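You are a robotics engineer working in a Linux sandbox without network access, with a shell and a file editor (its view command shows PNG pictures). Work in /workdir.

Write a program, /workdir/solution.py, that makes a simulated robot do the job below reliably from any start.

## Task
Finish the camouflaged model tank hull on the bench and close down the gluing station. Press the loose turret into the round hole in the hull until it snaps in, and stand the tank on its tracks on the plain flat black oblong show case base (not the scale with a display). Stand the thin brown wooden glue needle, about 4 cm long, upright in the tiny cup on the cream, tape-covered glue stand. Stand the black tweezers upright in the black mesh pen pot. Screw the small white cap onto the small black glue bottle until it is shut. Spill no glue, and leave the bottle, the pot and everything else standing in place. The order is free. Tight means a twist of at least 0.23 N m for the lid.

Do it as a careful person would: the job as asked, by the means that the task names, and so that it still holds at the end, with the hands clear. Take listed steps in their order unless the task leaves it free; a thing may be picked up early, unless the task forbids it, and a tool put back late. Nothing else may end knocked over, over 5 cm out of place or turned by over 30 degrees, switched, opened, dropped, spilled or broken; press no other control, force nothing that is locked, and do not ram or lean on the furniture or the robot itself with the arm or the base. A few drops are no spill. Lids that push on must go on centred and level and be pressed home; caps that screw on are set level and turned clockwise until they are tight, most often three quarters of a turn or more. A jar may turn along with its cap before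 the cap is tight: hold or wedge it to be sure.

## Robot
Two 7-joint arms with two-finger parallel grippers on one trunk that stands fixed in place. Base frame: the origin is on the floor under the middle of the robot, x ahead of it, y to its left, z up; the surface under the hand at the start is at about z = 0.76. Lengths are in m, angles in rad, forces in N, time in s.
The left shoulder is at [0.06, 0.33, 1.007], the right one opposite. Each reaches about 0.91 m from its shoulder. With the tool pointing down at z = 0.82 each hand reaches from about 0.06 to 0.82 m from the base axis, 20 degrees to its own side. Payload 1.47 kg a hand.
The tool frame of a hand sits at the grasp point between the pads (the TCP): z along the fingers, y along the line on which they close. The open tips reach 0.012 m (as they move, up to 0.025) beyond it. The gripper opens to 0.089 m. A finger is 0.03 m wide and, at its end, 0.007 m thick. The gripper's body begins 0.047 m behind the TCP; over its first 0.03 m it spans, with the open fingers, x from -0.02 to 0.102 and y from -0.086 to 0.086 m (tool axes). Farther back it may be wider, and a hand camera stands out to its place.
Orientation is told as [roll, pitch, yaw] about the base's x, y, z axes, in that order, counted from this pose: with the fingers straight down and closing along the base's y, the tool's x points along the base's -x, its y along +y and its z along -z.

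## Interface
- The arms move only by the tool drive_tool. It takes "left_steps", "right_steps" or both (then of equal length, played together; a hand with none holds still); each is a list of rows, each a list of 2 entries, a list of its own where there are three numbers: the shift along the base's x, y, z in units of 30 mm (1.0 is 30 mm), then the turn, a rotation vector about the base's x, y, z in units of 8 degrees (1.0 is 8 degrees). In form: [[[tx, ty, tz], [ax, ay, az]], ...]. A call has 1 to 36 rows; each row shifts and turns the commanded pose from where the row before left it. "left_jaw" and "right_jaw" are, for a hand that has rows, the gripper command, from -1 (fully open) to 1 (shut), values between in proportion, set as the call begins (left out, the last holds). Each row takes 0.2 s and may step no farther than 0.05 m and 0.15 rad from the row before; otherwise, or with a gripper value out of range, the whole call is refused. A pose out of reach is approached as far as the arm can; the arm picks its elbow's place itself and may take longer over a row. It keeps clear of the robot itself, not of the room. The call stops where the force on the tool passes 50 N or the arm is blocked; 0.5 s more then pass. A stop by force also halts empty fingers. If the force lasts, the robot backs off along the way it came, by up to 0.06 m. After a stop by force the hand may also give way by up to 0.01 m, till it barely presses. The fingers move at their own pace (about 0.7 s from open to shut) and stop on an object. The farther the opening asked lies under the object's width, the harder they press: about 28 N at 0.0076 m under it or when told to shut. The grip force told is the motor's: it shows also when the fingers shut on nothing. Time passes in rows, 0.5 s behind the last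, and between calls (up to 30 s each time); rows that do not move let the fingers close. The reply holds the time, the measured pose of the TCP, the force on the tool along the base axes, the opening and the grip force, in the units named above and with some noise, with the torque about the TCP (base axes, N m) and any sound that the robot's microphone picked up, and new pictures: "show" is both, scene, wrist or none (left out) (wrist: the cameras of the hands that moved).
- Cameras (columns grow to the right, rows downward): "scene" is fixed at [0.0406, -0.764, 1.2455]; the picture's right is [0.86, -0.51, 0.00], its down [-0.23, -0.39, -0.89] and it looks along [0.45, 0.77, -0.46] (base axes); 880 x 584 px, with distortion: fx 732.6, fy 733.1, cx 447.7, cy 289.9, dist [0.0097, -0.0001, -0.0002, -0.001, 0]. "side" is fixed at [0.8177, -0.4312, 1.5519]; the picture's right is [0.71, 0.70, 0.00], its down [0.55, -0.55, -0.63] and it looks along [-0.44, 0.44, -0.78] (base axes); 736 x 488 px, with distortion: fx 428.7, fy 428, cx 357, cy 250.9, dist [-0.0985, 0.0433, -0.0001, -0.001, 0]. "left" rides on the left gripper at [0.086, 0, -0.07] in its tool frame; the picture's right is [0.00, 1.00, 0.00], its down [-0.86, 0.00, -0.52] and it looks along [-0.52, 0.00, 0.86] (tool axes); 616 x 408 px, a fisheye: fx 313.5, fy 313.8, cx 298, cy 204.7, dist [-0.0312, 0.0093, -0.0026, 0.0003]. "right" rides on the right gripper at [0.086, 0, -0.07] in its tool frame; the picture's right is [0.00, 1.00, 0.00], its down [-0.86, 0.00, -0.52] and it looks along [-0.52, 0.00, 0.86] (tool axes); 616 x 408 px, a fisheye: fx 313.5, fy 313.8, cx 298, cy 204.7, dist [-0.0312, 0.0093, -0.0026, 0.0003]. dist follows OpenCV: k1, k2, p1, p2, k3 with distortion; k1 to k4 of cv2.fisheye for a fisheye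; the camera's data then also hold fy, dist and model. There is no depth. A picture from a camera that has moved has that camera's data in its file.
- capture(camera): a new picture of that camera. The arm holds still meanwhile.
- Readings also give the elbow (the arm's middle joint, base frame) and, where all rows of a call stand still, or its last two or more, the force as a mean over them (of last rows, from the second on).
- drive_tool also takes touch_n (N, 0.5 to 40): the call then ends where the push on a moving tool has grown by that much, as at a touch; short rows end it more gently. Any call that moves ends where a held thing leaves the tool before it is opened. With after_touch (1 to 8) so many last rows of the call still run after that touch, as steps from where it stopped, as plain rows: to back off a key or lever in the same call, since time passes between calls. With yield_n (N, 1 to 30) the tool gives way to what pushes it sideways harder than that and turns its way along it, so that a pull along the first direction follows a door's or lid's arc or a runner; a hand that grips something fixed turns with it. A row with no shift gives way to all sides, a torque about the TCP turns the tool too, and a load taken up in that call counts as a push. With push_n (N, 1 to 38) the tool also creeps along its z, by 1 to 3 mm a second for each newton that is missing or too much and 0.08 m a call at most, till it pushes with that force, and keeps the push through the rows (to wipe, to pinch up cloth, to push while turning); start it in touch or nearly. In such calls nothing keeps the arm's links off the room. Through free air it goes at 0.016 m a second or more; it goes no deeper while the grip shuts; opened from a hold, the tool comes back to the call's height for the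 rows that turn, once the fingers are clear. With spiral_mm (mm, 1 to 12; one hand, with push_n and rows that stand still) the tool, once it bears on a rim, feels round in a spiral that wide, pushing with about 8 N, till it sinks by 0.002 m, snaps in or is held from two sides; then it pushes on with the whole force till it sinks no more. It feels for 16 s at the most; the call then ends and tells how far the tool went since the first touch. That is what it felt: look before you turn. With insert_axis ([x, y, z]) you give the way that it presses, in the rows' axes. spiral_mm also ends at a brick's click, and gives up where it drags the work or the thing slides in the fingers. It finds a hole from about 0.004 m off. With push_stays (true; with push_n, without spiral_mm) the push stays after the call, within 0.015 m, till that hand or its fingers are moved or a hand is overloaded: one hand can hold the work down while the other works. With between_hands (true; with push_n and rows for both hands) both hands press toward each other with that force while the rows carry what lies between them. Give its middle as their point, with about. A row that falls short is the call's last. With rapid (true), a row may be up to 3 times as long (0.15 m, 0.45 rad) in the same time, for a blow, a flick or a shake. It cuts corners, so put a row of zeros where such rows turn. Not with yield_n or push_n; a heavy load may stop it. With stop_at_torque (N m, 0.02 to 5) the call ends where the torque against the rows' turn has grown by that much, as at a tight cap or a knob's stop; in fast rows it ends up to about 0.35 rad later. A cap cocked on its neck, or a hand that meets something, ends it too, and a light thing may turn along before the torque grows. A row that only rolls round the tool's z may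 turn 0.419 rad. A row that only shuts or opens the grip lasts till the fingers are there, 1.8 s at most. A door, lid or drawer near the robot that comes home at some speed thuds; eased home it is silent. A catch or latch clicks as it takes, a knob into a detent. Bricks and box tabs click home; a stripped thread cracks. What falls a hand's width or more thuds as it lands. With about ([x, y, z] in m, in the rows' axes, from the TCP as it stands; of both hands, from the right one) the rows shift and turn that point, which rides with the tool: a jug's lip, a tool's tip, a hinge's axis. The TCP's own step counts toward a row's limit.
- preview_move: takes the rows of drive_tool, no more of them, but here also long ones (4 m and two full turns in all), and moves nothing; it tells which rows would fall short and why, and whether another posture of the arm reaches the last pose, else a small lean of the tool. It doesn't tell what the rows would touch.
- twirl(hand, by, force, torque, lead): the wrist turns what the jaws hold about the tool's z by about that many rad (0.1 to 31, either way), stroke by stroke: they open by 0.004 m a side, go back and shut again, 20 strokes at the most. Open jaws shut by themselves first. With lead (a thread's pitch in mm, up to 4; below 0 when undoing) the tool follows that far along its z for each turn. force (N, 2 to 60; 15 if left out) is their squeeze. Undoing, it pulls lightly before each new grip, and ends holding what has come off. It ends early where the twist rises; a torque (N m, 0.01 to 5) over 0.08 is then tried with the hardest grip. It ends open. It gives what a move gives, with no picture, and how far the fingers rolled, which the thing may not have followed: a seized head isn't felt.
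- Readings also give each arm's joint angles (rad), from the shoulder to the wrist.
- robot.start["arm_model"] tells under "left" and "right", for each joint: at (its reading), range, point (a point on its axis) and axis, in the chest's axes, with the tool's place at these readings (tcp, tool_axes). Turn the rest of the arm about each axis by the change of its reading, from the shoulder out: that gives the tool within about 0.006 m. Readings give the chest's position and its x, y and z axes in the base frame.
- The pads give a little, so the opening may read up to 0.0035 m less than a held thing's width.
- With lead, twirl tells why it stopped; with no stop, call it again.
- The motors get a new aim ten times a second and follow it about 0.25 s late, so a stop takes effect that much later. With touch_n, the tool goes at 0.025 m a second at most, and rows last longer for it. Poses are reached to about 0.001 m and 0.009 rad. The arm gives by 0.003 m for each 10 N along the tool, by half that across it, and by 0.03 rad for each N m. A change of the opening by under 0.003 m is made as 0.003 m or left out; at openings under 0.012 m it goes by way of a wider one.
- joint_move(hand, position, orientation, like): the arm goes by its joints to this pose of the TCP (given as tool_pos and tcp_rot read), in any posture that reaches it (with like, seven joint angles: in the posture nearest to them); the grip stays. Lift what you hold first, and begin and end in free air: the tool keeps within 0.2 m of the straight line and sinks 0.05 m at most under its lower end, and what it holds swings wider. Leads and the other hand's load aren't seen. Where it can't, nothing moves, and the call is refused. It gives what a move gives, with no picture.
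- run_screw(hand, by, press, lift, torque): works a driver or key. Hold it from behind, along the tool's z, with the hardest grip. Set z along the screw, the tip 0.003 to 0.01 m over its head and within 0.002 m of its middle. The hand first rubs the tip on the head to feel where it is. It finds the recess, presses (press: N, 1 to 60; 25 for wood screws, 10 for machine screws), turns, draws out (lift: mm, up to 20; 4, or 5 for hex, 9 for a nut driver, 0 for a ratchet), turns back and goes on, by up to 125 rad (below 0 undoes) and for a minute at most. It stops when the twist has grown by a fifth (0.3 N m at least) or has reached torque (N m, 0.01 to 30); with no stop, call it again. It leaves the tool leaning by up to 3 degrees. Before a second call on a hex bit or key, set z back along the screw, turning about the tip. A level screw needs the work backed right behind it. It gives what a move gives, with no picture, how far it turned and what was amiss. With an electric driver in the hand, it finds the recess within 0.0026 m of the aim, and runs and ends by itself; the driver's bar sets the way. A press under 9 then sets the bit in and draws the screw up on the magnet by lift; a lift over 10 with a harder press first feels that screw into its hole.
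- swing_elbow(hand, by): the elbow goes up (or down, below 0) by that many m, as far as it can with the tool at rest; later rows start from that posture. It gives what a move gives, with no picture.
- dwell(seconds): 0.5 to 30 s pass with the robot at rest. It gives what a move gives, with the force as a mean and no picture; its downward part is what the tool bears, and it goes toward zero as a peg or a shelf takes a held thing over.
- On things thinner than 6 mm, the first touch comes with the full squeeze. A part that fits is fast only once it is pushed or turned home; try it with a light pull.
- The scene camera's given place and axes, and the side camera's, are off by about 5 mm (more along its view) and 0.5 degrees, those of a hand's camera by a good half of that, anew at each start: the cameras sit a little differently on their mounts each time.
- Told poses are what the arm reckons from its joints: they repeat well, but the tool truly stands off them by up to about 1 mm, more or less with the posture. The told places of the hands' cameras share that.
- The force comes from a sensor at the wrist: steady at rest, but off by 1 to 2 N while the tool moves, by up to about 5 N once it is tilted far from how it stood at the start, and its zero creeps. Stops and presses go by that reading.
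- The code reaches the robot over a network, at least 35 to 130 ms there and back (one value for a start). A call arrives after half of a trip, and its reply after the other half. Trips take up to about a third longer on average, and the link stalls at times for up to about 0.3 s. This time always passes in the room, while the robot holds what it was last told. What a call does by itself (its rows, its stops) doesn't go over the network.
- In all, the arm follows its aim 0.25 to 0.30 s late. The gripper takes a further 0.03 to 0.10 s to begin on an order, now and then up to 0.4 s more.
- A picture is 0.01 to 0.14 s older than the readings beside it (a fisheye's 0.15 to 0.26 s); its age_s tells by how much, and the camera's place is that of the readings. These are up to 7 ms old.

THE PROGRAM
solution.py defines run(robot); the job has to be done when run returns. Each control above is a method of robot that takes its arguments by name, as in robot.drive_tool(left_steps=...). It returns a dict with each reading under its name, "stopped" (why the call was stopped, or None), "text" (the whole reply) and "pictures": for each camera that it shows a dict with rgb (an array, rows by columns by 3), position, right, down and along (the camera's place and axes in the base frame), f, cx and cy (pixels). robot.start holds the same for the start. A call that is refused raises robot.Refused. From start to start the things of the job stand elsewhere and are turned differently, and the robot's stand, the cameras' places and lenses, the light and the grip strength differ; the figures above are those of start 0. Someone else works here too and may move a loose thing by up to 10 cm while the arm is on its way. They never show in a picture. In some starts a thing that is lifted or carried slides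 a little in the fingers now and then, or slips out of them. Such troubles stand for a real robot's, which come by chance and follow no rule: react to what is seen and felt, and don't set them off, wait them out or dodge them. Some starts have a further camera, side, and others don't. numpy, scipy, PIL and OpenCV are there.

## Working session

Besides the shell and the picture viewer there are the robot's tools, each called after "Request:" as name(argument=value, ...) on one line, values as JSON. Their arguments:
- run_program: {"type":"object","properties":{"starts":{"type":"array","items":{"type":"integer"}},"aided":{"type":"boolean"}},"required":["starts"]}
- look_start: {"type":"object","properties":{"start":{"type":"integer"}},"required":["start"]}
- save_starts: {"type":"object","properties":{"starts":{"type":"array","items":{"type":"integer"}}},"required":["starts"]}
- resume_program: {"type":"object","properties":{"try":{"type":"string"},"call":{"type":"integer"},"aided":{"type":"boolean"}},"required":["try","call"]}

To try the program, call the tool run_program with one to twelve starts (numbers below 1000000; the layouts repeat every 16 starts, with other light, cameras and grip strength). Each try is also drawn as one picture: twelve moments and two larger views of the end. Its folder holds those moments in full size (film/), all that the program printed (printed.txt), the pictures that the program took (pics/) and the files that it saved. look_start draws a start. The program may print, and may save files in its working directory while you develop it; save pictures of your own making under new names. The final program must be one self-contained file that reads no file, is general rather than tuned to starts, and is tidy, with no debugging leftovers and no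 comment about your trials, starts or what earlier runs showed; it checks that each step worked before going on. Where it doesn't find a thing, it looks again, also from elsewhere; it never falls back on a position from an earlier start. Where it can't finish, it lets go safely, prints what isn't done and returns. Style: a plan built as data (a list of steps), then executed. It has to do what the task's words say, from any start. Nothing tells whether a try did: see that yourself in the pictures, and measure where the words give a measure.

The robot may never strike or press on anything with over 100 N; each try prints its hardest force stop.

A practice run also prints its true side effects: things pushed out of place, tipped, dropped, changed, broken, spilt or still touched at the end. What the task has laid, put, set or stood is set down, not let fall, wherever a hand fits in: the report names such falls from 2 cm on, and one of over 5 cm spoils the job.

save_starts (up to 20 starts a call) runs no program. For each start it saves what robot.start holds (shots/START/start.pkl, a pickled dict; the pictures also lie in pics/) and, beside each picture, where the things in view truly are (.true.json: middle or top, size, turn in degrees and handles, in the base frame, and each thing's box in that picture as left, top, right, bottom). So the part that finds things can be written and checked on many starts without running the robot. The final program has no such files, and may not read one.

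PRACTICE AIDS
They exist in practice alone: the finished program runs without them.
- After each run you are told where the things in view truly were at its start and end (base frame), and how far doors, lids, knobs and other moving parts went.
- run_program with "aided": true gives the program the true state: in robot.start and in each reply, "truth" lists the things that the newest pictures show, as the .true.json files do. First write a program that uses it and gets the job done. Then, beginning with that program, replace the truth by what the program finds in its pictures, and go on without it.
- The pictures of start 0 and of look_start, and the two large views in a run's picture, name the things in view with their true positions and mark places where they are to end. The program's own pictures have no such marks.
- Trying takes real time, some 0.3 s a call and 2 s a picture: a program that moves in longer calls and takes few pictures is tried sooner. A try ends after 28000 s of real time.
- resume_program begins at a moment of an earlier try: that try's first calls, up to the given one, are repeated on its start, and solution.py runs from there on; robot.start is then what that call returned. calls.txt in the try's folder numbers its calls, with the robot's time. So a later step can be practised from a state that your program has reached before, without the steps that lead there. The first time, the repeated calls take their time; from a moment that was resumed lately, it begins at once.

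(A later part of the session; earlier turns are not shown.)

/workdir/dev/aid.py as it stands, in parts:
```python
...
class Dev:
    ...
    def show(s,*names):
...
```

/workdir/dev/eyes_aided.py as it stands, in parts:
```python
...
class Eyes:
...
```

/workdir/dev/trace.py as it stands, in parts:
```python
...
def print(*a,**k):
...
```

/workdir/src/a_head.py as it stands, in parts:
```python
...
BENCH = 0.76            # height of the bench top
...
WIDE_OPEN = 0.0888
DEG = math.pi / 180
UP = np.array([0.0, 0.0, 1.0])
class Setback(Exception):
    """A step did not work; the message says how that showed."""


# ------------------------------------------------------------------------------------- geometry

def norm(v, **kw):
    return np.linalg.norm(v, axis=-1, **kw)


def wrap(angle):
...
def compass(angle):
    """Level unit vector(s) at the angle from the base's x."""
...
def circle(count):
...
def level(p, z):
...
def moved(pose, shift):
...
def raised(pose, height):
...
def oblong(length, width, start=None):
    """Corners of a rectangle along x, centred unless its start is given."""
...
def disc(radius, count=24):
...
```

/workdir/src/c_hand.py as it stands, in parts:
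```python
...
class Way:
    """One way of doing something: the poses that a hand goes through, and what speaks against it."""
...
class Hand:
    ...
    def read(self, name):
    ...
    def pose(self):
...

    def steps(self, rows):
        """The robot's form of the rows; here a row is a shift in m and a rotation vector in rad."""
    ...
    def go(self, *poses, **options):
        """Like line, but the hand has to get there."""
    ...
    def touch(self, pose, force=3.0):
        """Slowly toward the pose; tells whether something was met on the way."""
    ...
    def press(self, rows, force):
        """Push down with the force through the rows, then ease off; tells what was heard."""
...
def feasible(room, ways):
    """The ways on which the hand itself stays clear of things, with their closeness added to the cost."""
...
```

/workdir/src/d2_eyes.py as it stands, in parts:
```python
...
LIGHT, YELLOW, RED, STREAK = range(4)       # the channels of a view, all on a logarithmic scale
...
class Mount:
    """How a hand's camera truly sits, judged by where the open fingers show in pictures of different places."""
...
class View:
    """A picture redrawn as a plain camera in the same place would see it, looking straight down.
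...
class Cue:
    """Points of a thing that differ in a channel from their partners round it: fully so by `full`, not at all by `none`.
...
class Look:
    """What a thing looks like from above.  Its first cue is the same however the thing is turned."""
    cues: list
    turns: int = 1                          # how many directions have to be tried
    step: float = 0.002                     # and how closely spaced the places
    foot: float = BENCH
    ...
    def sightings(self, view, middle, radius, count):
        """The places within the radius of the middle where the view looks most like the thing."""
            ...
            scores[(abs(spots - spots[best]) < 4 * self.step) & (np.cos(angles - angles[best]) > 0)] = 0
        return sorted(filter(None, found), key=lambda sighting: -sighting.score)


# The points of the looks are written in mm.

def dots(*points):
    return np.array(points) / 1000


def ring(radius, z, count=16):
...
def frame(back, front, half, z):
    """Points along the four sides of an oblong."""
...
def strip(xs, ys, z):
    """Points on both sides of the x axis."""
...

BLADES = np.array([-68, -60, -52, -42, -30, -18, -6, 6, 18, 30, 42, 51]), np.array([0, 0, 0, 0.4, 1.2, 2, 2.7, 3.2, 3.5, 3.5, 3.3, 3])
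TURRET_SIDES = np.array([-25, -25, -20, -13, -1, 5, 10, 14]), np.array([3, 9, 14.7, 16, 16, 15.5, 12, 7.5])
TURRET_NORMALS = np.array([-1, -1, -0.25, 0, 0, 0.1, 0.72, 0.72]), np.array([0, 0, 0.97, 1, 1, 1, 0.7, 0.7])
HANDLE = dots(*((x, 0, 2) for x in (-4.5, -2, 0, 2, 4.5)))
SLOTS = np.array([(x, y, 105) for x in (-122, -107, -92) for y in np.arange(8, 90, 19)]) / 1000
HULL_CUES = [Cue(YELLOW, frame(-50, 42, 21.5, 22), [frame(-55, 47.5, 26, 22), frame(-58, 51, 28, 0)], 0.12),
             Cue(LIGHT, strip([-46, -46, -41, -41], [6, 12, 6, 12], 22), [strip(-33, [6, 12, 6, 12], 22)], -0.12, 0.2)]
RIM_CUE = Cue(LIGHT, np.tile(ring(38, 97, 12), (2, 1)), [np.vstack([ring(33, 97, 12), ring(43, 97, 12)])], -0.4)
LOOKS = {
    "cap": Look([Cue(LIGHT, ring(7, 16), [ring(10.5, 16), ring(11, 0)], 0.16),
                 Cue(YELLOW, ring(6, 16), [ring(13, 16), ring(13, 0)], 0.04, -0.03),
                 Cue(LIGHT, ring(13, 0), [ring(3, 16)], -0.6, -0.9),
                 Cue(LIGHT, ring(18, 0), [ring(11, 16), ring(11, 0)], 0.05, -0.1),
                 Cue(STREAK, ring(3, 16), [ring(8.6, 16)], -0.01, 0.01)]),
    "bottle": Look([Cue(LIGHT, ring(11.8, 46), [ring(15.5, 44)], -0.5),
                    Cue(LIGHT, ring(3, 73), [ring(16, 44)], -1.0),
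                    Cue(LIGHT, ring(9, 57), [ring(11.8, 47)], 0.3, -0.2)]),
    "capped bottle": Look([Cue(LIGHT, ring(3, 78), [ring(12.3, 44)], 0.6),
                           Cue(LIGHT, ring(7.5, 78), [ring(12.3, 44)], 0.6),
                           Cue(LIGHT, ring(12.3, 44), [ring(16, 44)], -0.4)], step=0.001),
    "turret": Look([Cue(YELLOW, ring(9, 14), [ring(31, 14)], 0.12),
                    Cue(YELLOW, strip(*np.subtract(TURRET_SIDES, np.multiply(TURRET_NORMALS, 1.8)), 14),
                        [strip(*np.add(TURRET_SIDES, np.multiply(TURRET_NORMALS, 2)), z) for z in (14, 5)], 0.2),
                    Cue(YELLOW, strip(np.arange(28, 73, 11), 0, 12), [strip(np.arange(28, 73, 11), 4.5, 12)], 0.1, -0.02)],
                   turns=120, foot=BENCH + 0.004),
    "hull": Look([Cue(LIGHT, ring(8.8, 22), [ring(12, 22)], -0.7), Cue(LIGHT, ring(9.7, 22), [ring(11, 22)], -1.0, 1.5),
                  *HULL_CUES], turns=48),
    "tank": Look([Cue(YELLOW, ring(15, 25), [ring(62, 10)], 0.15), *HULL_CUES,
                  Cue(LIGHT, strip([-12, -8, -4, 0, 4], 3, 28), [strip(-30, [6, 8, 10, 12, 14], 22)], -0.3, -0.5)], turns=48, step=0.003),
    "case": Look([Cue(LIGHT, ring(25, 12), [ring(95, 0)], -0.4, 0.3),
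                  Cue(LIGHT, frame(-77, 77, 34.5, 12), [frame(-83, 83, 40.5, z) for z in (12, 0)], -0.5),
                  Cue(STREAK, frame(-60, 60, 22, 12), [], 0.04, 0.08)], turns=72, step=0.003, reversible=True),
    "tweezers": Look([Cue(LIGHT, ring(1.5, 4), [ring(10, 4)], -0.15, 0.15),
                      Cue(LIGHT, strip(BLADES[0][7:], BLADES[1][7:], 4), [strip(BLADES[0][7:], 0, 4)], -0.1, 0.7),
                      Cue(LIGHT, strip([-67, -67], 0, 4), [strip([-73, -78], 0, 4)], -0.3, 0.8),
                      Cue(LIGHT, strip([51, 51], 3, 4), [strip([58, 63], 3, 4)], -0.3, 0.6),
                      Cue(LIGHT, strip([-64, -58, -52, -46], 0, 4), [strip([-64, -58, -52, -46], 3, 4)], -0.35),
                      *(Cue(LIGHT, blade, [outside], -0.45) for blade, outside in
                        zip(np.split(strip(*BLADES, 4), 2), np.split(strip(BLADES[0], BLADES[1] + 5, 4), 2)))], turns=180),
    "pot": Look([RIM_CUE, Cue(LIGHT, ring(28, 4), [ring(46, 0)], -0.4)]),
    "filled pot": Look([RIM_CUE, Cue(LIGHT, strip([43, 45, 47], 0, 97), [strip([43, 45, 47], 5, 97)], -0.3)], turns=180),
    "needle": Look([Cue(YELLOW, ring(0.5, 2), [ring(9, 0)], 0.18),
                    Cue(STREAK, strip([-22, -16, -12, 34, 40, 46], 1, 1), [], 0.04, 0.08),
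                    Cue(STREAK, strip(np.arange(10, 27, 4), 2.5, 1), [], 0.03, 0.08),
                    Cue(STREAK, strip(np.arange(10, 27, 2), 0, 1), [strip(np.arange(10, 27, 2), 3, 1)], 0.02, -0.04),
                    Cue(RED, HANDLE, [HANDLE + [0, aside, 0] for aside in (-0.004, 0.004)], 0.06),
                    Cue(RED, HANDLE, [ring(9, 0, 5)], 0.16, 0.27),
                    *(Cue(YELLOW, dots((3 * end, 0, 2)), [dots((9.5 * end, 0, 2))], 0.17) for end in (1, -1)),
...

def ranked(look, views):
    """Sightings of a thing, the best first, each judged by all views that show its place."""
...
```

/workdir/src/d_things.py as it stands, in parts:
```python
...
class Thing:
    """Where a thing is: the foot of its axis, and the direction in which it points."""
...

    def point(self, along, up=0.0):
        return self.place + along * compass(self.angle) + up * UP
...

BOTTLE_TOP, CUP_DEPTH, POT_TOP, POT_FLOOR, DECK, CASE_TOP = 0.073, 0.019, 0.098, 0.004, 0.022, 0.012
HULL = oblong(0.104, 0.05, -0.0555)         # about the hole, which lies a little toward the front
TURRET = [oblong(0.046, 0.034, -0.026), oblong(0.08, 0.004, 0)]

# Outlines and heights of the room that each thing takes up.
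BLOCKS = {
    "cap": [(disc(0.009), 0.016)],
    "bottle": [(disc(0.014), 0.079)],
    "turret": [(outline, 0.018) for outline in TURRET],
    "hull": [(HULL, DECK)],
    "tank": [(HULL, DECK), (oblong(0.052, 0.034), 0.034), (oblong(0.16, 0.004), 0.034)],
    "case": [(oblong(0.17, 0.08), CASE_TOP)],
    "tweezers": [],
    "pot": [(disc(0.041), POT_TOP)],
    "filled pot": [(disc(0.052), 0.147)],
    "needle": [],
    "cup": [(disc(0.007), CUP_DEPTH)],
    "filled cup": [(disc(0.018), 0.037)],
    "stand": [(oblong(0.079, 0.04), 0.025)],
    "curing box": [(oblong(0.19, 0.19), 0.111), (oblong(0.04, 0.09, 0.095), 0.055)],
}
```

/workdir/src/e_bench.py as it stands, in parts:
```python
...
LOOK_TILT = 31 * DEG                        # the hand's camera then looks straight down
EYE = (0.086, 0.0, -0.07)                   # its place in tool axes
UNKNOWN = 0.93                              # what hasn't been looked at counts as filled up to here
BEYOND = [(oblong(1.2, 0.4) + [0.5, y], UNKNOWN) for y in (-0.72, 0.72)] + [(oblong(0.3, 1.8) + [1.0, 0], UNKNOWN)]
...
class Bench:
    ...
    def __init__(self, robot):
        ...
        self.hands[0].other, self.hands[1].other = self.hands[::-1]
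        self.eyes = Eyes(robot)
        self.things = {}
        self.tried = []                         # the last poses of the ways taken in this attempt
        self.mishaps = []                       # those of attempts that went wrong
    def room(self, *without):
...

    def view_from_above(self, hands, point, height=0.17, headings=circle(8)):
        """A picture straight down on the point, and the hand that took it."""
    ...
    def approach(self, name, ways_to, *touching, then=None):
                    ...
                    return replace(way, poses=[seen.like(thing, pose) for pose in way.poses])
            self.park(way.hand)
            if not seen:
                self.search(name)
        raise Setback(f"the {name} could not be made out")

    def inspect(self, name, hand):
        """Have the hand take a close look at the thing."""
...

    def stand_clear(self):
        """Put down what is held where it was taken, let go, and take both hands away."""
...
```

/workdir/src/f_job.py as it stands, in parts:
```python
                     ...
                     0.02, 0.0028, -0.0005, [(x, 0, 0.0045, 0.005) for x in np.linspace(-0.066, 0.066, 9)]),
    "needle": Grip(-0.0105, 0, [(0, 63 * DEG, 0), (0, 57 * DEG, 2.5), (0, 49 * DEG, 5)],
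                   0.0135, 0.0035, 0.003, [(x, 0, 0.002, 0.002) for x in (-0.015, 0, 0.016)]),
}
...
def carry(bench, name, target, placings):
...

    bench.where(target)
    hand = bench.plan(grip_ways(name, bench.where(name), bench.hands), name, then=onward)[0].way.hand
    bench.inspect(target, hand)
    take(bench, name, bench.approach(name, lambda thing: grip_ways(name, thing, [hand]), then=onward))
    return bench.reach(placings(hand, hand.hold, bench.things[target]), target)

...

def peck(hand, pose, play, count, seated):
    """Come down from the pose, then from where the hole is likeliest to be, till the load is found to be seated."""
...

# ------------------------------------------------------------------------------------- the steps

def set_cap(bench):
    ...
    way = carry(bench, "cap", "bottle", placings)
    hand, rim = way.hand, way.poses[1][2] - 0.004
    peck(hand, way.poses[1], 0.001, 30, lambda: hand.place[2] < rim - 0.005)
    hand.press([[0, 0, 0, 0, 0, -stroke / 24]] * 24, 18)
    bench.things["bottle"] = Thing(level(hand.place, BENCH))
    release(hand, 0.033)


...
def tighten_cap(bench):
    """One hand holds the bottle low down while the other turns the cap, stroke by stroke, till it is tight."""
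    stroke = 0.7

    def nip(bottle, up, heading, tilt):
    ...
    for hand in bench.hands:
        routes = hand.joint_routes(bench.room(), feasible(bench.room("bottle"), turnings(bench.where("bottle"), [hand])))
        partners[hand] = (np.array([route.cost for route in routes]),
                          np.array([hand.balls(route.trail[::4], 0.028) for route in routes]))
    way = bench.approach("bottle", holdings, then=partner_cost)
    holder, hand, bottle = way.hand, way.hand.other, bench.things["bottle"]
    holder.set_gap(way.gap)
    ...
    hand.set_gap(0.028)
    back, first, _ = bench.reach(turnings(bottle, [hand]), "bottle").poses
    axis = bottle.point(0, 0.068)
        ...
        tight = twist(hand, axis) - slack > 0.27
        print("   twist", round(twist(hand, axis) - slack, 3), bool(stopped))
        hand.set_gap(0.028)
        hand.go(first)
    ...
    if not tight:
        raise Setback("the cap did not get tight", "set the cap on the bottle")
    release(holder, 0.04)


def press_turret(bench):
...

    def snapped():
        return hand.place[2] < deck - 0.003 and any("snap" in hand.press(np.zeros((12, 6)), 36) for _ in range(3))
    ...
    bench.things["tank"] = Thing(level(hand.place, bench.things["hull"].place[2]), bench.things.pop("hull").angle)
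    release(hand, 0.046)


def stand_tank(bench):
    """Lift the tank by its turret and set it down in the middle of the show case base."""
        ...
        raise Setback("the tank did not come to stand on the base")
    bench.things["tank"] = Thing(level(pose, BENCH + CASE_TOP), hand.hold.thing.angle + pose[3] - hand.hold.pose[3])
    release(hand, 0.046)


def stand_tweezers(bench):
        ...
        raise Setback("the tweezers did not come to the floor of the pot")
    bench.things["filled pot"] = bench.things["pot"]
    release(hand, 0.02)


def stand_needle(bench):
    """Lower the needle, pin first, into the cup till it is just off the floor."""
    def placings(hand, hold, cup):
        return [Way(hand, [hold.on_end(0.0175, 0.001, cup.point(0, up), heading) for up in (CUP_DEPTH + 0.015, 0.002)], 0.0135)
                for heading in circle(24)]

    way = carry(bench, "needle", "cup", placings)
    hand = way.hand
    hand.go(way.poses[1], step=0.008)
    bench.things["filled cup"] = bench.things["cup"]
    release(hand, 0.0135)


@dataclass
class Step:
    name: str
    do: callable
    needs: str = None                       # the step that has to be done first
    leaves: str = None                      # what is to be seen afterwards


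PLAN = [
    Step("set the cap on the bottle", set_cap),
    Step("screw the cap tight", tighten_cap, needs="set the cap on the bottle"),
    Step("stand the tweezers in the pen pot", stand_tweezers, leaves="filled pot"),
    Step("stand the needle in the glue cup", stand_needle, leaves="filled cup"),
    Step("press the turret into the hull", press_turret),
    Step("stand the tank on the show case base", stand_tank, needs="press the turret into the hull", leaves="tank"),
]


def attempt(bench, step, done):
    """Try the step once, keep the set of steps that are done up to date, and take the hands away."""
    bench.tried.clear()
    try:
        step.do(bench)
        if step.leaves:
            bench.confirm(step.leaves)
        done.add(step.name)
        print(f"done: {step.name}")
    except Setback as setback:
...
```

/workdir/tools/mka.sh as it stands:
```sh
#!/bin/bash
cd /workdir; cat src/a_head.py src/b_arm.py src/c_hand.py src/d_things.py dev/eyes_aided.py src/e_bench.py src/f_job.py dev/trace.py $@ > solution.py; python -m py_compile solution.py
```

View /workdir/view/a.png

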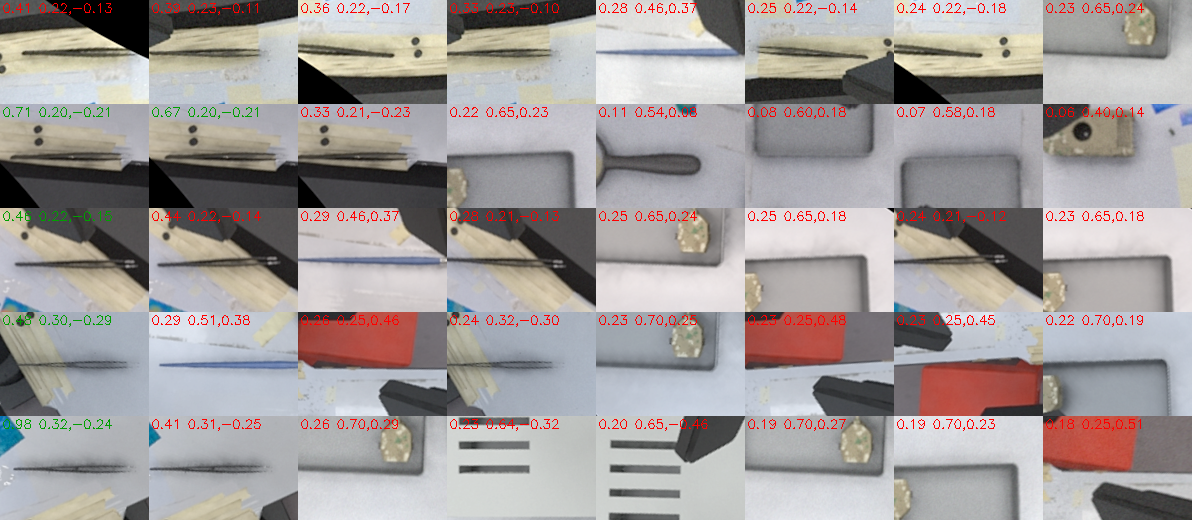

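```bash
cd /workdir && cp -r src /tmp/src_old && python - <<'E'
import re
# ---- things
s=open('src/d_things.py').read()
a=s.index('BOTTLE_TOP,')
s=s[:a]+'''BOTTLE_TOP, CUP_DEPTH, POT_TOP, POT_FLOOR, DECK, CASE_TOP = 0.073, 0.019, 0.098, 0.004, 0.022, 0.012
HULL = oblong(0.104, 0.05, -0.0555)         # about the hole, which lies a little toward the front
STAND = (disc(0.042), 0.006)                # about the cup that it bears

# Outlines and heights of the room that each thing takes up.
BLOCKS = {
    "cap": [(disc(0.009), 0.016)],
    "bottle": [(disc(0.014), BOTTLE_TOP)],
    "capped bottle": [(disc(0.014), 0.079)],
    "turret": [(oblong(0.046, 0.034, -0.026), 0.018), (oblong(0.08, 0.004, 0), 0.018)],
    "hull": [(HULL, DECK)],
    "tank": [(HULL, DECK), (oblong(0.052, 0.034), 0.034), (oblong(0.16, 0.004), 0.034)],
    "case": [(oblong(0.16, 0.075), CASE_TOP)],
    "tank on its base": [(oblong(0.16, 0.075), CASE_TOP + 0.034)],
    "tweezers": [],
    "pot": [(disc(0.041), POT_TOP)],
    "filled pot": [(disc(0.052), 0.147)],
    "needle": [],
    "cup": [STAND, (disc(0.007), CUP_DEPTH)],
    "filled cup": [STAND, (disc(0.018), 0.037)],
    "curing box": [(oblong(0.19, 0.19, -0.15) + [0, 0.065], 0.111), (oblong(0.04, 0.09, 0.04) + [0, 0.065], 0.055)],
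}
'''
open('src/d_things.py','w').write(s)

# ---- eyes
s=open('src/d2_eyes.py').read()
s=s.replace('''    cues: list
    turns: int = 1 ''','''    cues: list
    sure: float                             # the least score that counts from close by; from afar, half of it does
    turns: int = 1 ''')
s=s.replace('''        return sorted(filter(None, found), key=lambda sighting: -sighting.score)
''','''        return sorted(filter(None, found), key=lambda sighting: -sighting.score)

    def thing(self, sighting, expected_angle=0.0):
        """The thing as sighted; where several directions look alike, the one nearest to the expected."""
        alike = 2 if self.reversible else 1
        angle = expected_angle + (self.turns > 1) * wrap(alike * (sighting.angle - expected_angle)) / alike
        return Thing(np.array([sighting.spot.real, sighting.spot.imag, self.foot]), angle)
''')
a=s.index('RIM_CUE = '); b=s.index('def ranked')
s=s[:a]+'''RIM_CUE = Cue(LIGHT, np.tile(ring(38, 97, 12), (2, 1)), [np.vstack([ring(33, 97, 12), ring(43, 97, 12)])], -0.4)
CASE_CUE = Cue(LIGHT, frame(-77, 77, 34.5, 12), [frame(-83, 83, 40.5, z) for z in (12, 0)], -0.5)
LOOKS = {
    "cap": Look([Cue(LIGHT, ring(7, 16), [ring(10.5, 16), ring(11, 0)], 0.16),
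                 Cue(YELLOW, ring(6, 16), [ring(13, 16), ring(13, 0)], 0.04, -0.03),
                 Cue(LIGHT, ring(13, 0), [ring(3, 16)], -0.6, -0.9),
                 Cue(LIGHT, ring(18, 0), [ring(11, 16), ring(11, 0)], 0.05, -0.1),
                 Cue(STREAK, ring(3, 16), [ring(8.6, 16)], -0.01, 0.01)], 0.7),
    "bottle": Look([Cue(LIGHT, ring(11.8, 46), [ring(15.5, 44)], -0.5),
                    Cue(LIGHT, ring(3, 73), [ring(16, 44)], -1.0),
                    Cue(LIGHT, ring(9, 57), [ring(11.8, 47)], 0.3, -0.2)], 0.55),
    "capped bottle": Look([Cue(LIGHT, ring(3, 78), [ring(12.3, 44)], 0.6),
                           Cue(LIGHT, ring(7.5, 78), [ring(12.3, 44)], 0.6),
                           Cue(LIGHT, ring(12.3, 44), [ring(16, 44)], -0.4)], 0.7, step=0.001),
    "turret": Look([Cue(YELLOW, ring(9, 14), [ring(31, 14)], 0.12),
                    Cue(YELLOW, strip(*(TURRET_SIDES - 1.8 * TURRET_NORMALS), 14),
                        [strip(*(TURRET_SIDES + 2 * TURRET_NORMALS), z) for z in (14, 5)], 0.2),
                    Cue(YELLOW, strip(np.arange(28, 73, 11), 0, 12), [strip(np.arange(28, 73, 11), 4.5, 12)], 0.1, -0.02)],
                   0.6, turns=120, foot=BENCH + 0.004),
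    "hull": Look([Cue(LIGHT, ring(8.8, 22), [ring(12, 22)], -0.7),
                  Cue(LIGHT, ring(9.7, 22), [ring(11, 22)], -1.0, 1.5), *HULL_CUES], 0.5, turns=48),
    "tank": Look([Cue(YELLOW, ring(15, 25), [ring(62, 10)], 0.15), *HULL_CUES,
                  Cue(LIGHT, strip([-12, -8, -4, 0, 4], 3, 28), [strip(-30, [6, 8, 10, 12, 14], 22)], -0.3, -0.5)],
                 0.45, turns=48, step=0.003),
    "case": Look([Cue(LIGHT, ring(25, 12), [ring(95, 0)], -0.4, 0.3), CASE_CUE,
                  Cue(STREAK, frame(-60, 60, 22, 12), [], 0.04, 0.08)], 0.4, turns=72, step=0.003, reversible=True),
    "tank on its base": Look([Cue(YELLOW, ring(15, 37), [ring(62, 12)], 0.15), CASE_CUE,
                              Cue(LIGHT, frame(-42, 42, 18, 34), [frame(-72, 72, 34.5, 12)], 0.4)],
                             0.45, turns=72, step=0.003, reversible=True),
    "tweezers": Look([Cue(LIGHT, ring(1.5, 4), [ring(10, 4)], -0.15, 0.15),
                      Cue(LIGHT, strip(*BLADES[:, 7:], 4), [strip(BLADES[0, 7:], 0, 4)], -0.1, 0.7),
                      Cue(LIGHT, strip([-67, -67], 0, 4), [strip([-73, -78], 0, 4)], -0.3, 0.8),
                      Cue(LIGHT, strip([51, 51], 3, 4), [strip([58, 63], 3, 4)], -0.3, 0.6),
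                      Cue(LIGHT, strip([-64, -58, -52, -46], 0, 4), [strip([-64, -58, -52, -46], 3, 4)], -0.35),
                      *(Cue(LIGHT, blade, [blade + [0, aside, 0]], -0.45)
                        for blade, aside in zip(np.split(strip(*BLADES, 4), 2), (0.005, -0.005)))], 0.38, turns=180),
    "pot": Look([RIM_CUE, Cue(LIGHT, ring(28, 4), [ring(46, 0)], -0.4)], 0.7),
    "filled pot": Look([RIM_CUE, Cue(LIGHT, strip([43, 45, 47], 0, 97), [strip([43, 45, 47], 5, 97)], -0.3)], 0.85, turns=180),
    "needle": Look([Cue(YELLOW, ring(0.5, 2), [ring(9, 0)], 0.18),
                    Cue(STREAK, strip([-22, -16, -12, 34, 40, 46], 1, 1), [], 0.04, 0.08),
                    Cue(STREAK, strip(np.arange(10, 27, 4), 2.5, 1), [], 0.03, 0.08),
                    Cue(STREAK, strip(np.arange(10, 27, 2), 0, 1), [strip(np.arange(10, 27, 2), 3, 1)], 0.02, -0.04),
                    Cue(RED, HANDLE, [HANDLE + [0, aside, 0] for aside in (-0.004, 0.004)], 0.06),
                    Cue(RED, HANDLE, [ring(9, 0, 5)], 0.16, 0.27),
                    *(Cue(YELLOW, dots((3 * end, 0, 2)), [dots((9.5 * end, 0, 2))], 0.17) for end in (1, -1)),
                    *(Cue(YELLOW, HANDLE, [HANDLE + [0, aside, 0]], 0.17) for aside in (-0.0035, 0.0035))],
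                   0.5, turns=72, step=0.0015),
    "cup": Look([Cue(YELLOW, ring(4.8, 19), [ring(8.5, 19), ring(9, 0)], -0.12),
                 Cue(YELLOW, ring(11, 0), [], 0.12, 0.0),
                 Cue(RED, ring(9, 0), [], 0.02, 0.07),
                 Cue(LIGHT, ring(3, 15), [ring(10, 0)], 0, -0.3)], 0.75, foot=BENCH + 0.019),
    "filled cup": Look([Cue(RED, ring(0.5, 28), [ring(5.5, 28)], 0.06), Cue(YELLOW, ring(0.5, 28), [ring(5.5, 28)], 0.12)],
                       0.85, step=0.001, foot=BENCH + 0.019),
    "curing box": Look([Cue(RED, ring(4, 108), [ring(24, 105)], 0.4, 0.2),
                        Cue(LIGHT, SLOTS, [SLOTS + [0, 0.0095, 0]], -0.4, -0.15)], 0.8, turns=180, step=0.003),
}


'''+s[b:]
s=s.replace('''BLADES = np.array([-68, -60, -52, -42, -30, -18, -6, 6, 18, 30, 42, 51]), np.array([0, 0, 0, 0.4, 1.2, 2, 2.7, 3.2, 3.5, 3.5, 3.3, 3])
TURRET_SIDES = np.array([-25, -25, -20, -13, -1, 5, 10, 14]), np.array([3, 9, 14.7, 16, 16, 15.5, 12, 7.5])
TURRET_NORMALS = np.array([-1, -1, -0.25, 0, 0, 0.1, 0.72, 0.72]), np.array([0, 0, 0.97, 1, 1, 1, 0.7, 0.7])
''','''BLADES = np.array([[-68, -60, -52, -42, -30, -18, -6, 6, 18, 30, 42, 51], [0, 0, 0, 0.4, 1.2, 2, 2.7, 3.2, 3.5, 3.5, 3.3, 3]])
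TURRET_SIDES = np.array([[-25, -25, -20, -13, -1, 5, 10, 14], [3, 9, 14.7, 16, 16, 15.5, 12, 7.5]])
TURRET_NORMALS = np.array([[-1, -1, -0.25, 0, 0, 0.1, 0.72, 0.72], [0, 0, 0.97, 1, 1, 1, 0.7, 0.7]])
''')
s+='''

def found(name, views, vain_spots):
    """The likeliest place of the thing in views from afar, or None.  Spots looked at in vain count for less."""
    def worth(sighting):
        return sighting.score * 0.6 ** sum(abs(sighting.spot - spot) < 0.015 for spot in vain_spots)

    look = LOOKS[name]
    best = max((sighting for sighting in ranked(look, views) if sighting.score > look.sure / 2), key=worth, default=None)
    return best and look.thing(best)


def located(name, view, expected):
    """The thing as a view from close by shows it near its expected place, or None."""
    look = LOOKS[name]
    for best in look.sightings(view, expected.spot, 0.03, 3)[:1]:
        if best.score > look.sure:
            return look.thing(best, expected.angle)
    return None
'''
open('src/d2_eyes.py','w').write(s)
s=open('src/d_things.py').read()
s=s.replace('''    def point(self, along''','''    spot = property(lambda self: complex(*self.place[:2]))

    def point(self, along''')
open('src/d_things.py','w').write(s)

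# ---- bench
s=open('src/e_bench.py').read()
s=s.replace('''EYE = (0.086, 0.0, -0.07)                   # its place in tool axes
''','''SURVEY = [(0.31, 0.31), (0.49, 0.46), (0.6, 0.31), (0.58, 0.1), (0.31, 0.1)]      # for the left hand; the right mirrors it
''')
s=s.replace('''        self.eyes = Eyes(robot)
        self.things = {}
''','''        self.mounts = {}
        self.things = {}
        self.vain_spots = {name: [] for name in LOOKS}      # where a close look didn't show the thing
''')
a=s.index('    def view_from_above'); b=s.index('    def stand_clear')
s=s[:a]+'''    def hover(self, hands, point, height=0.17):
        """Bring one of the hands to where its camera looks straight down on the point, and return that hand."""
        return self.reach([Way(hand, [overhead(point, heading, height)], WIDE_OPEN)
                           for hand in hands for heading in circle(8)]).hand

    def close_look(self, hand, name):
        return located(name, View(hand.picture(), self.mounts[hand]), self.things[name])

    def survey(self, shift):
        """Views that cover the whole bench."""
        views = []
        for hand in self.hands:
            self.park(hand.other)
            pictures = [self.hover([hand], np.array([x + shift, np.sign(hand.rest[1]) * y + shift, BENCH]), 0.32).picture()
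                        for x, y in SURVEY]
            if hand not in self.mounts:
                self.mounts[hand] = Mount(pictures)
            views += [View(picture, self.mounts[hand]) for picture in pictures]
        self.park(self.hands[-1])
        return views

    def search(self, *names):
        """Look over the whole bench for the things, and again from other places for those that don't show."""
        for shift in (0.0, 0.045, -0.045):
            views = self.survey(shift)
            finds = {name: found(name, views, self.vain_spots[name]) for name in names}
            self.things.update((name, thing) for name, thing in finds.items() if thing)
            names = [name for name in names if not finds[name]]
            if not names:
                return
        raise Missing(*names)

    def where(self, name):
        if name not in self.things:
            self.search(name)
        return self.things[name]

    def approach(self, name, ways_to, then=None):
        """Bring a hand to the first pose of a way to the thing, and fit the way to what it sees from there."""
        for _ in range(5):
            thing = self.where(name)
            way = self.reach(ways_to(thing), name, then=then)
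            seen = self.close_look(way.hand, name)
            if seen:
                self.things[name] = seen
                if norm(seen.place - thing.place) < 0.008 and abs(wrap(seen.angle - thing.angle)) < 0.15:
                    return replace(way, poses=[seen.like(thing, pose) for pose in way.poses])
            self.park(way.hand)
            if not seen:
                self.vain_spots[name].append(thing.spot)
                self.mishaps.append(self.tried[-2])
                self.search(name)
        raise Missing(name)

    def inspect(self, name, hands):
        """Have one of the hands take a close look at the thing, and return that hand."""
        return self.approach(name, lambda thing: [Way(hand, [overhead(thing.place, heading)], WIDE_OPEN)
                                                  for hand in hands for heading in circle(8)]).hand

    def confirm(self, former, name, expected):
        """Check by sight, from other sides if need be, that the former thing has become the named one."""
        del self.things[former]
        self.things[name] = expected
        for _ in range(3):
            hand = self.hover(self.hands, expected.place)
            seen = self.close_look(hand, name)
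            if seen and norm(seen.place - expected.place) < 0.02:
                return
            self.mishaps.append(self.tried[-1])
            self.park(hand)
        self.things[former] = self.things.pop(name)
        raise Setback(f"no {name} is to be seen")

'''+s[b:]
s=s.replace('''            self.park(way.hand)
            if not seen:
                self.vain_spots[name].append(thing.spot)
                self.mishaps.append(self.tried[-2])
                self.search(name)
''','''            else:
                self.vain_spots[name].append(thing.spot)
                self.mishaps.append(self.tried[-1])
            self.park(way.hand)
            if not seen:
                self.search(name)
''')
open('src/e_bench.py','w').write(s)

s=open('src/a_head.py').read()
s=s.replace('''    """A step did not work; the message says how that showed."""
''','''    """A step did not work; the message says how that showed."""


class Missing(Setback):
    """The things with these names could not be found."""

    def __str__(self):
        return "nowhere to be seen: " + ", ".join(self.args)
''')
open('src/a_head.py','w').write(s)

s=open('src/c_hand.py').read()
s=s.replace('''    def steps(self, rows):''','''    def picture(self):
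        return self.robot.capture(camera=self.side)["pictures"][self.side]

    def steps(self, rows):''')
open('src/c_hand.py','w').write(s)

# ---- job
s=open('src/f_job.py').read()
s=s.replace('''Grip(-0.0105, 0, [(0, 63''','''Grip(0.0008, 0, [(0, 63''').replace("for x in (-0.015, 0, 0.016)]","for x in (-0.004, 0.011, 0.027)]")
s=s.replace('''    bench.where(target)
    hand = bench.plan(grip_ways(name, bench.where(name), bench.hands), name, then=onward)[0].way.hand
    bench.inspect(target, hand)
''','''    bench.where(target)
    bench.park(bench.inspect(name, bench.hands))
    hand = bench.plan(grip_ways(name, bench.things[name], bench.hands), name, then=onward)[0].way.hand
    bench.inspect(target, [hand])
''')
a=s.index('def peck'); b=s.index('# ------------------------------------------------------------------------------------- the steps')
s=s[:a]+'''def peck(hand, pose, play, depth, home=lambda: True):
    """Feel for a hole of this play and depth under the pose: first on its rim, then where it is likeliest to be."""
    def sink(spot):
        start = moved(pose, spot)
        hand.go(raised(hand.pose, start[2]), start)
        if not hand.touch(moved(start, -UP * (depth + 0.014))):
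            raise Setback(f"there was nothing under the {hand.hold.name}")
        return hand.place[2]

    spots = np.mgrid[-4:4.1:0.25, -4:4.1:0.25, :1].reshape(3, -1).T * play
    chance = np.exp(-norm(spots) / play)
    near = norm(spots[:, None] - spots) < play
    rim = sink(compass(pose[3] + math.pi / 2) * 0.004)
    for _ in range(28):
        height = sink(spots[(near @ chance).argmax()])
        if height < rim - 0.55 * depth and home():
            return
        rim = max(rim, height)
        chance[norm((pose[:3] + spots - hand.place)[:, :2]) < play] *= 0.2
    raise Setback(f"the {hand.hold.name} would not go in")


'''+s[b:]
s=s.replace('''    hand, rim = way.hand, way.poses[1][2] - 0.004
    peck(hand, way.poses[1], 0.001, 30, lambda: hand.place[2] < rim - 0.005)
    hand.press([[0, 0, 0, 0, 0, -stroke / 24]] * 24, 18)
    bench.things["bottle"] = Thing(level(hand.place, BENCH))
    release(hand, 0.033)
''','''    hand = way.hand
    peck(hand, way.poses[1], 0.001, 0.01)
    hand.press([[0, 0, 0, 0, 0, -stroke / 24]] * 24, 18)
    release(hand, 0.033)
    return Thing(level(hand.place, BENCH))
''')
s=s.replace('''feasible(bench.room("bottle"), turnings(bench.where("bottle"), [hand]))''','''feasible(bench.room(name), turnings(bench.where(name), [hand]))''')
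s=s.replace('''bench.approach("bottle", holdings''','''bench.approach(name, holdings''').replace('''way.hand.other, bench.things["bottle"]''','''way.hand.other, bench.things[name]''')
s=s.replace('''turnings(bottle, [hand]), "bottle")''','''turnings(bottle, [hand]), name)''').replace("    stroke = 0.7\n",'    name, stroke = "capped bottle", 0.7\n')
s=s.replace('''        print("   twist", round(twist(hand, axis) - slack, 3), bool(stopped))
''','')
s=s.replace('''        raise Setback("the cap did not get tight", "set the cap on the bottle")
    release(holder, 0.04)
''','''        raise Setback("the cap did not get tight")
    release(holder, 0.04)
    return bottle
''')
a=s.index('    def snapped'); b=s.index('def stand_tank')
s=s[:a]+'''    def snaps():
        return any("snap" in hand.press(np.zeros((12, 6)), 36) for _ in range(3))

    way = carry(bench, "turret", "hull", placings)
    hand = way.hand
    peck(hand, way.poses[1], 0.0012, 0.0048, snaps)
    release(hand, 0.046)
    return Thing(level(hand.place, BENCH), bench.things["hull"].angle)


'''+s[b:]
s=s.replace('''    bench.things["tank"] = Thing(level(pose, BENCH + CASE_TOP), hand.hold.thing.angle + pose[3] - hand.hold.pose[3])
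    release(hand, 0.046)
''','''    release(hand, 0.046)
    return bench.things["case"]
''')
s=s.replace('''    bench.things["filled pot"] = bench.things["pot"]
    release(hand, 0.02)
''','''    release(hand, 0.02)
    return bench.things["pot"]
''')
a=s.index('def stand_needle')
s=s[:a]+'''def stand_needle(bench):
    """Lower the needle, pin first, till it is just off the cup's floor, leaning a little toward the near rim."""
    def placings(hand, hold, cup):
        ways = []
        for heading in circle(24):
            for lean in (9 * DEG, -9 * DEG):
                toward = -compass(heading) * np.sign(lean)
                tips = cup.point(0, CUP_DEPTH + 0.015), cup.point(0, CUP_DEPTH), cup.point(0, 0.002) + 0.001 * toward
                ways.append(Way(hand, [hold.on_end(0.0288, 0.001, tip, heading, lean) for tip in tips], 0.0135, 3 + 3 * toward[0]))
        return ways

    way = carry(bench, "needle", "cup", placings)
    way.hand.go(*way.poses[1:], step=0.008)
    release(way.hand, 0.0135)
    return bench.things["cup"]


@dataclass
class Step:
    """A step works on its target and returns where the result, which takes the target's place, has to show."""
    name: str
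    do: callable
    target: str
    result: str
    needs: str = None                       # the step that has to be done first


PLAN = [
    Step("set the cap on the bottle", set_cap, "bottle", "capped bottle"),
    Step("screw the cap tight", tighten_cap, "capped bottle", "capped bottle", needs="set the cap on the bottle"),
    Step("stand the tweezers in the pen pot", stand_tweezers, "pot", "filled pot"),
    Step("stand the needle in the glue cup", stand_needle, "cup", "filled cup"),
    Step("press the turret into the hull", press_turret, "hull", "tank"),
    Step("stand the tank on the show case base", stand_tank, "case", "tank on its base", needs="press the turret into the hull"),
]


def attempt(bench, step, done):
    """Try the step once, keep the set of steps that are done up to date, and take the hands away."""
    bench.tried.clear()
    try:
        bench.confirm(step.target, step.result, step.do(bench))
        done.add(step.name)
        print(f"done: {step.name}")
    except Setback as setback:
        print(f"setback, {step.name}: {setback}")
        bench.mishaps += bench.tried
        for earlier in PLAN:
            if earlier.name == step.needs and isinstance(setback, Missing) and earlier.result in setback.args:
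                done.discard(earlier.name)
                bench.things.pop(earlier.result, None)
    try:
        bench.stand_clear()
    except Setback as setback:
        print(f"setback on standing clear: {setback}")


def run(robot):
    bench, done = Bench(robot), set()
    try:
        bench.search("curing box", "bottle", "pot", "case", "hull", "cup", "turret", "cap", "tweezers", "needle")
    except Setback as setback:
        print(f"setback on looking round: {setback}")
    for _ in range(2):
        for step in PLAN:
            for _ in range(2):
                if step.name not in done and (not step.needs or step.needs in done):
                    attempt(bench, step, done)
    for step in PLAN:
        if step.name not in done:
            print(f"not done: {step.name}")
'''
open('src/f_job.py','w').write(s)
E
cat tools/fake.py tools/lib.py; grep -n "touch" runs/035_start5/trace.txt | head -30
```

```text
import pickle,sys,json,glob,copy,numpy as np
from scipy.spatial.transform import Rotation as Rot
class Fake:
    class Refused(Exception): pass
    def __init__(s,G,start,verbose=True):
        s.G=G; s.start=pickle.load(open(f'shots/{start}/start.pkl','rb')); s.v=verbose
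        T={}
        for f in glob.glob(f'shots/{start}/pics/*.true.json'):
            for t in json.load(open(f))['things']: T[t['name'],'top' in t]=t
        s.start['truth']=list(T.values())
        s.ch={h:G['Chain'](s.start['arm_model'][h],s.start['chest position']) for h in('left','right')}
        s.q={h:np.array(s.start[h+'_joint angles']) for h in s.ch}; s.gap={h:0.0888 for h in s.ch}; s.t=0; s.calls=0; s.log=[]
    def rep(s,stopped=None):
        r={'stopped':stopped,'time_s':s.t,'text':''}; s.calls+=1
        for h in s.ch:
            p,R=s.ch[h].forward(s.q[h])[:2]
            r.update({h+'_tool_pos':p.tolist(),h+'_tcp_rot':Rot.from_matrix(R@np.diag([-1.,1,-1])).as_euler('xyz').tolist(),h+'_joint angles':s.q[h].tolist(),h+'_finger_gap':s.gap[h],h+'_wrist_force':[0,0,0],h+'_moment':[0,0,0]})
        return r
    def drive_tool(s,**k):
        for h in s.ch:
            if h+'_jaw' in k: s.gap[h]=0.0444*(1-k[h+'_jaw'])
            if h+'_steps' in k:
                p,R=s.ch[h].forward(s.q[h])[:2]; path=[]; ab=np.array(k.get('about',[0.,0,0]))
                for a,b in k[h+'_steps']:
                    assert np.linalg.norm(a)*0.03<=0.05 and np.linalg.norm(b)*np.radians(8)<=0.15,(a,b)
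                    D=Rot.from_rotvec(np.array(b)*np.radians(8)).as_matrix(); p=p+np.array(a)*0.03+ab-D@ab; ab=D@ab; R=D@R
                    path.append([*p,np.arctan2(R[0,1],-R[1,1]),np.arctan2(R[2,0],-R[2,2])])
                tr,miss=s.ch[h].follow(s.q[h],np.array(path+path[-1:]*2)); s.q[h]=tr[-1]; s.t+=0.2*len(path)+0.6
                if s.v and len(path)>3: print('   drive',h,len(path),np.round(path[-1],3),np.round(tr[-1],2),'leeway',s.ch[h].leeway(tr).min().round(2))
        return s.rep('touch' if 'touch_n' in k and False else None)
    def joint_move(s,hand,position,orientation,like):
        s.q[hand]=np.array(like); s.t+=2; s.log.append((hand,like))
        if s.v: print('   jmove',hand,np.round(position,3),np.round(like,2))
        return s.rep()
    def preview_move(s,**k):
        assert len(list(k.values())[0])<=36; return {}
    def capture(s,camera): return {'pictures':{camera:{}},'truth':[]}
if __name__=='__main__':
    import os; G={'__name__':'sol'}; import types; m=types.ModuleType('sol'); sys.modules['sol']=m; G=m.__dict__; exec(compile(open('solution.py').read(),'solution.py','exec'),G)
    f=Fake(G,int(sys.argv[1])); os.makedirs('/tmp/fk',exist_ok=True); os.chdir('/tmp/fk'); G['run'](f)
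import sys,types,pickle,numpy as np
sys.path.insert(0,'/workdir/tools'); sys.path.insert(0,'/workdir/dev')
def sol(path='/workdir/solution.py'):
    m=types.ModuleType('sol'); sys.modules['sol']=m; exec(compile(open(path).read(),path,'exec'),m.__dict__); return m
15:   touch False [ 0.5295 -0.1698  0.7893] [150.   0.] aim z 0.7892 F [ 0.2  0.1 -0.3] gap 0.0328
19:   touch True [ 0.4794 -0.0939  0.8531] [150.  -0.] aim z 0.8423 F [0.4 0.7 0.1] gap 0.0176
26:   touch False [ 0.4819 -0.0787  0.8021] [-90.  65.] aim z 0.8021 F [-0.7 -0.7  0.7] gap 0.04
38:   touch True [0.3017 0.1735 0.7868] [-0. 49.] aim z 0.7837 F [ 0.3 -0.1  1. ] gap 0.0136
48:   touch False [0.6601 0.3174 0.7965] [1. 0.] aim z 0.7967 F [ 0.  -0.2  0.4] gap 0.042
52:   touch True [0.3891 0.101  0.8133] [-5.  0.] aim z 0.7970 F [-0.7  0.2  0.3] gap 0.0356
54:   touch True [0.3926 0.1036 0.8134] [-5.  0.] aim z 0.7970 F [-0.2  0.5  0.4] gap 0.0352
56:   touch True [0.3881 0.1042 0.8124] [-5. -0.] aim z 0.7970 F [-0.4  0.   0.1] gap 0.0352
58:   touch True [0.393  0.0981 0.8119] [-5.  0.] aim z 0.7970 F [ 0.1 -0.2  0.5] gap 0.0352
60:   touch True [0.3932 0.0993 0.8116] [-5. -0.] aim z 0.7970 F [-0.1  0.1  0.7] gap 0.0352
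62:   touch True [0.3896 0.0993 0.8125] [-5. -0.] aim z 0.7970 F [-0.1  0.   0.8] gap 0.0352
64:   touch True [0.388  0.0996 0.8122] [-5. -0.] aim z 0.7970 F [-0.2  0.   1. ] gap 0.0356
70:   touch True [0.6593 0.3185 0.7962] [1. 0.] aim z 0.7930 F [ 0.5 -0.2  1.5] gap 0.0356
77:   touch True [0.6538 0.3208 0.7985] [-0. -0.] aim z 0.7967 F [-0.5  0.3  1. ] gap 0.0416
81:   touch True [0.3982 0.0976 0.8157] [176.  -0.] aim z 0.7986 F [-0.6  0.5  0.5] gap 0.0348
88:   touch False [0.399  0.0967 0.8087] [175.   0.] aim z 0.8092 F [-0.5  0.2  0.9] gap 0.0456
93:   touch True [0.311  0.235  0.8208] [171.   0.] aim z 0.8158 F [0.  0.7 1.2] gap 0.0352
102:   touch True [ 0.3418 -0.1801  0.7873] [-115.   50.] aim z 0.7835 F [0.2 0.3 0.8] gap 0.0196
106:   touch True [ 0.647  -0.1732  0.9009] [-120.  -28.] aim z 0.8922 F [-0.1  0.5  0.1] gap 0.002
```

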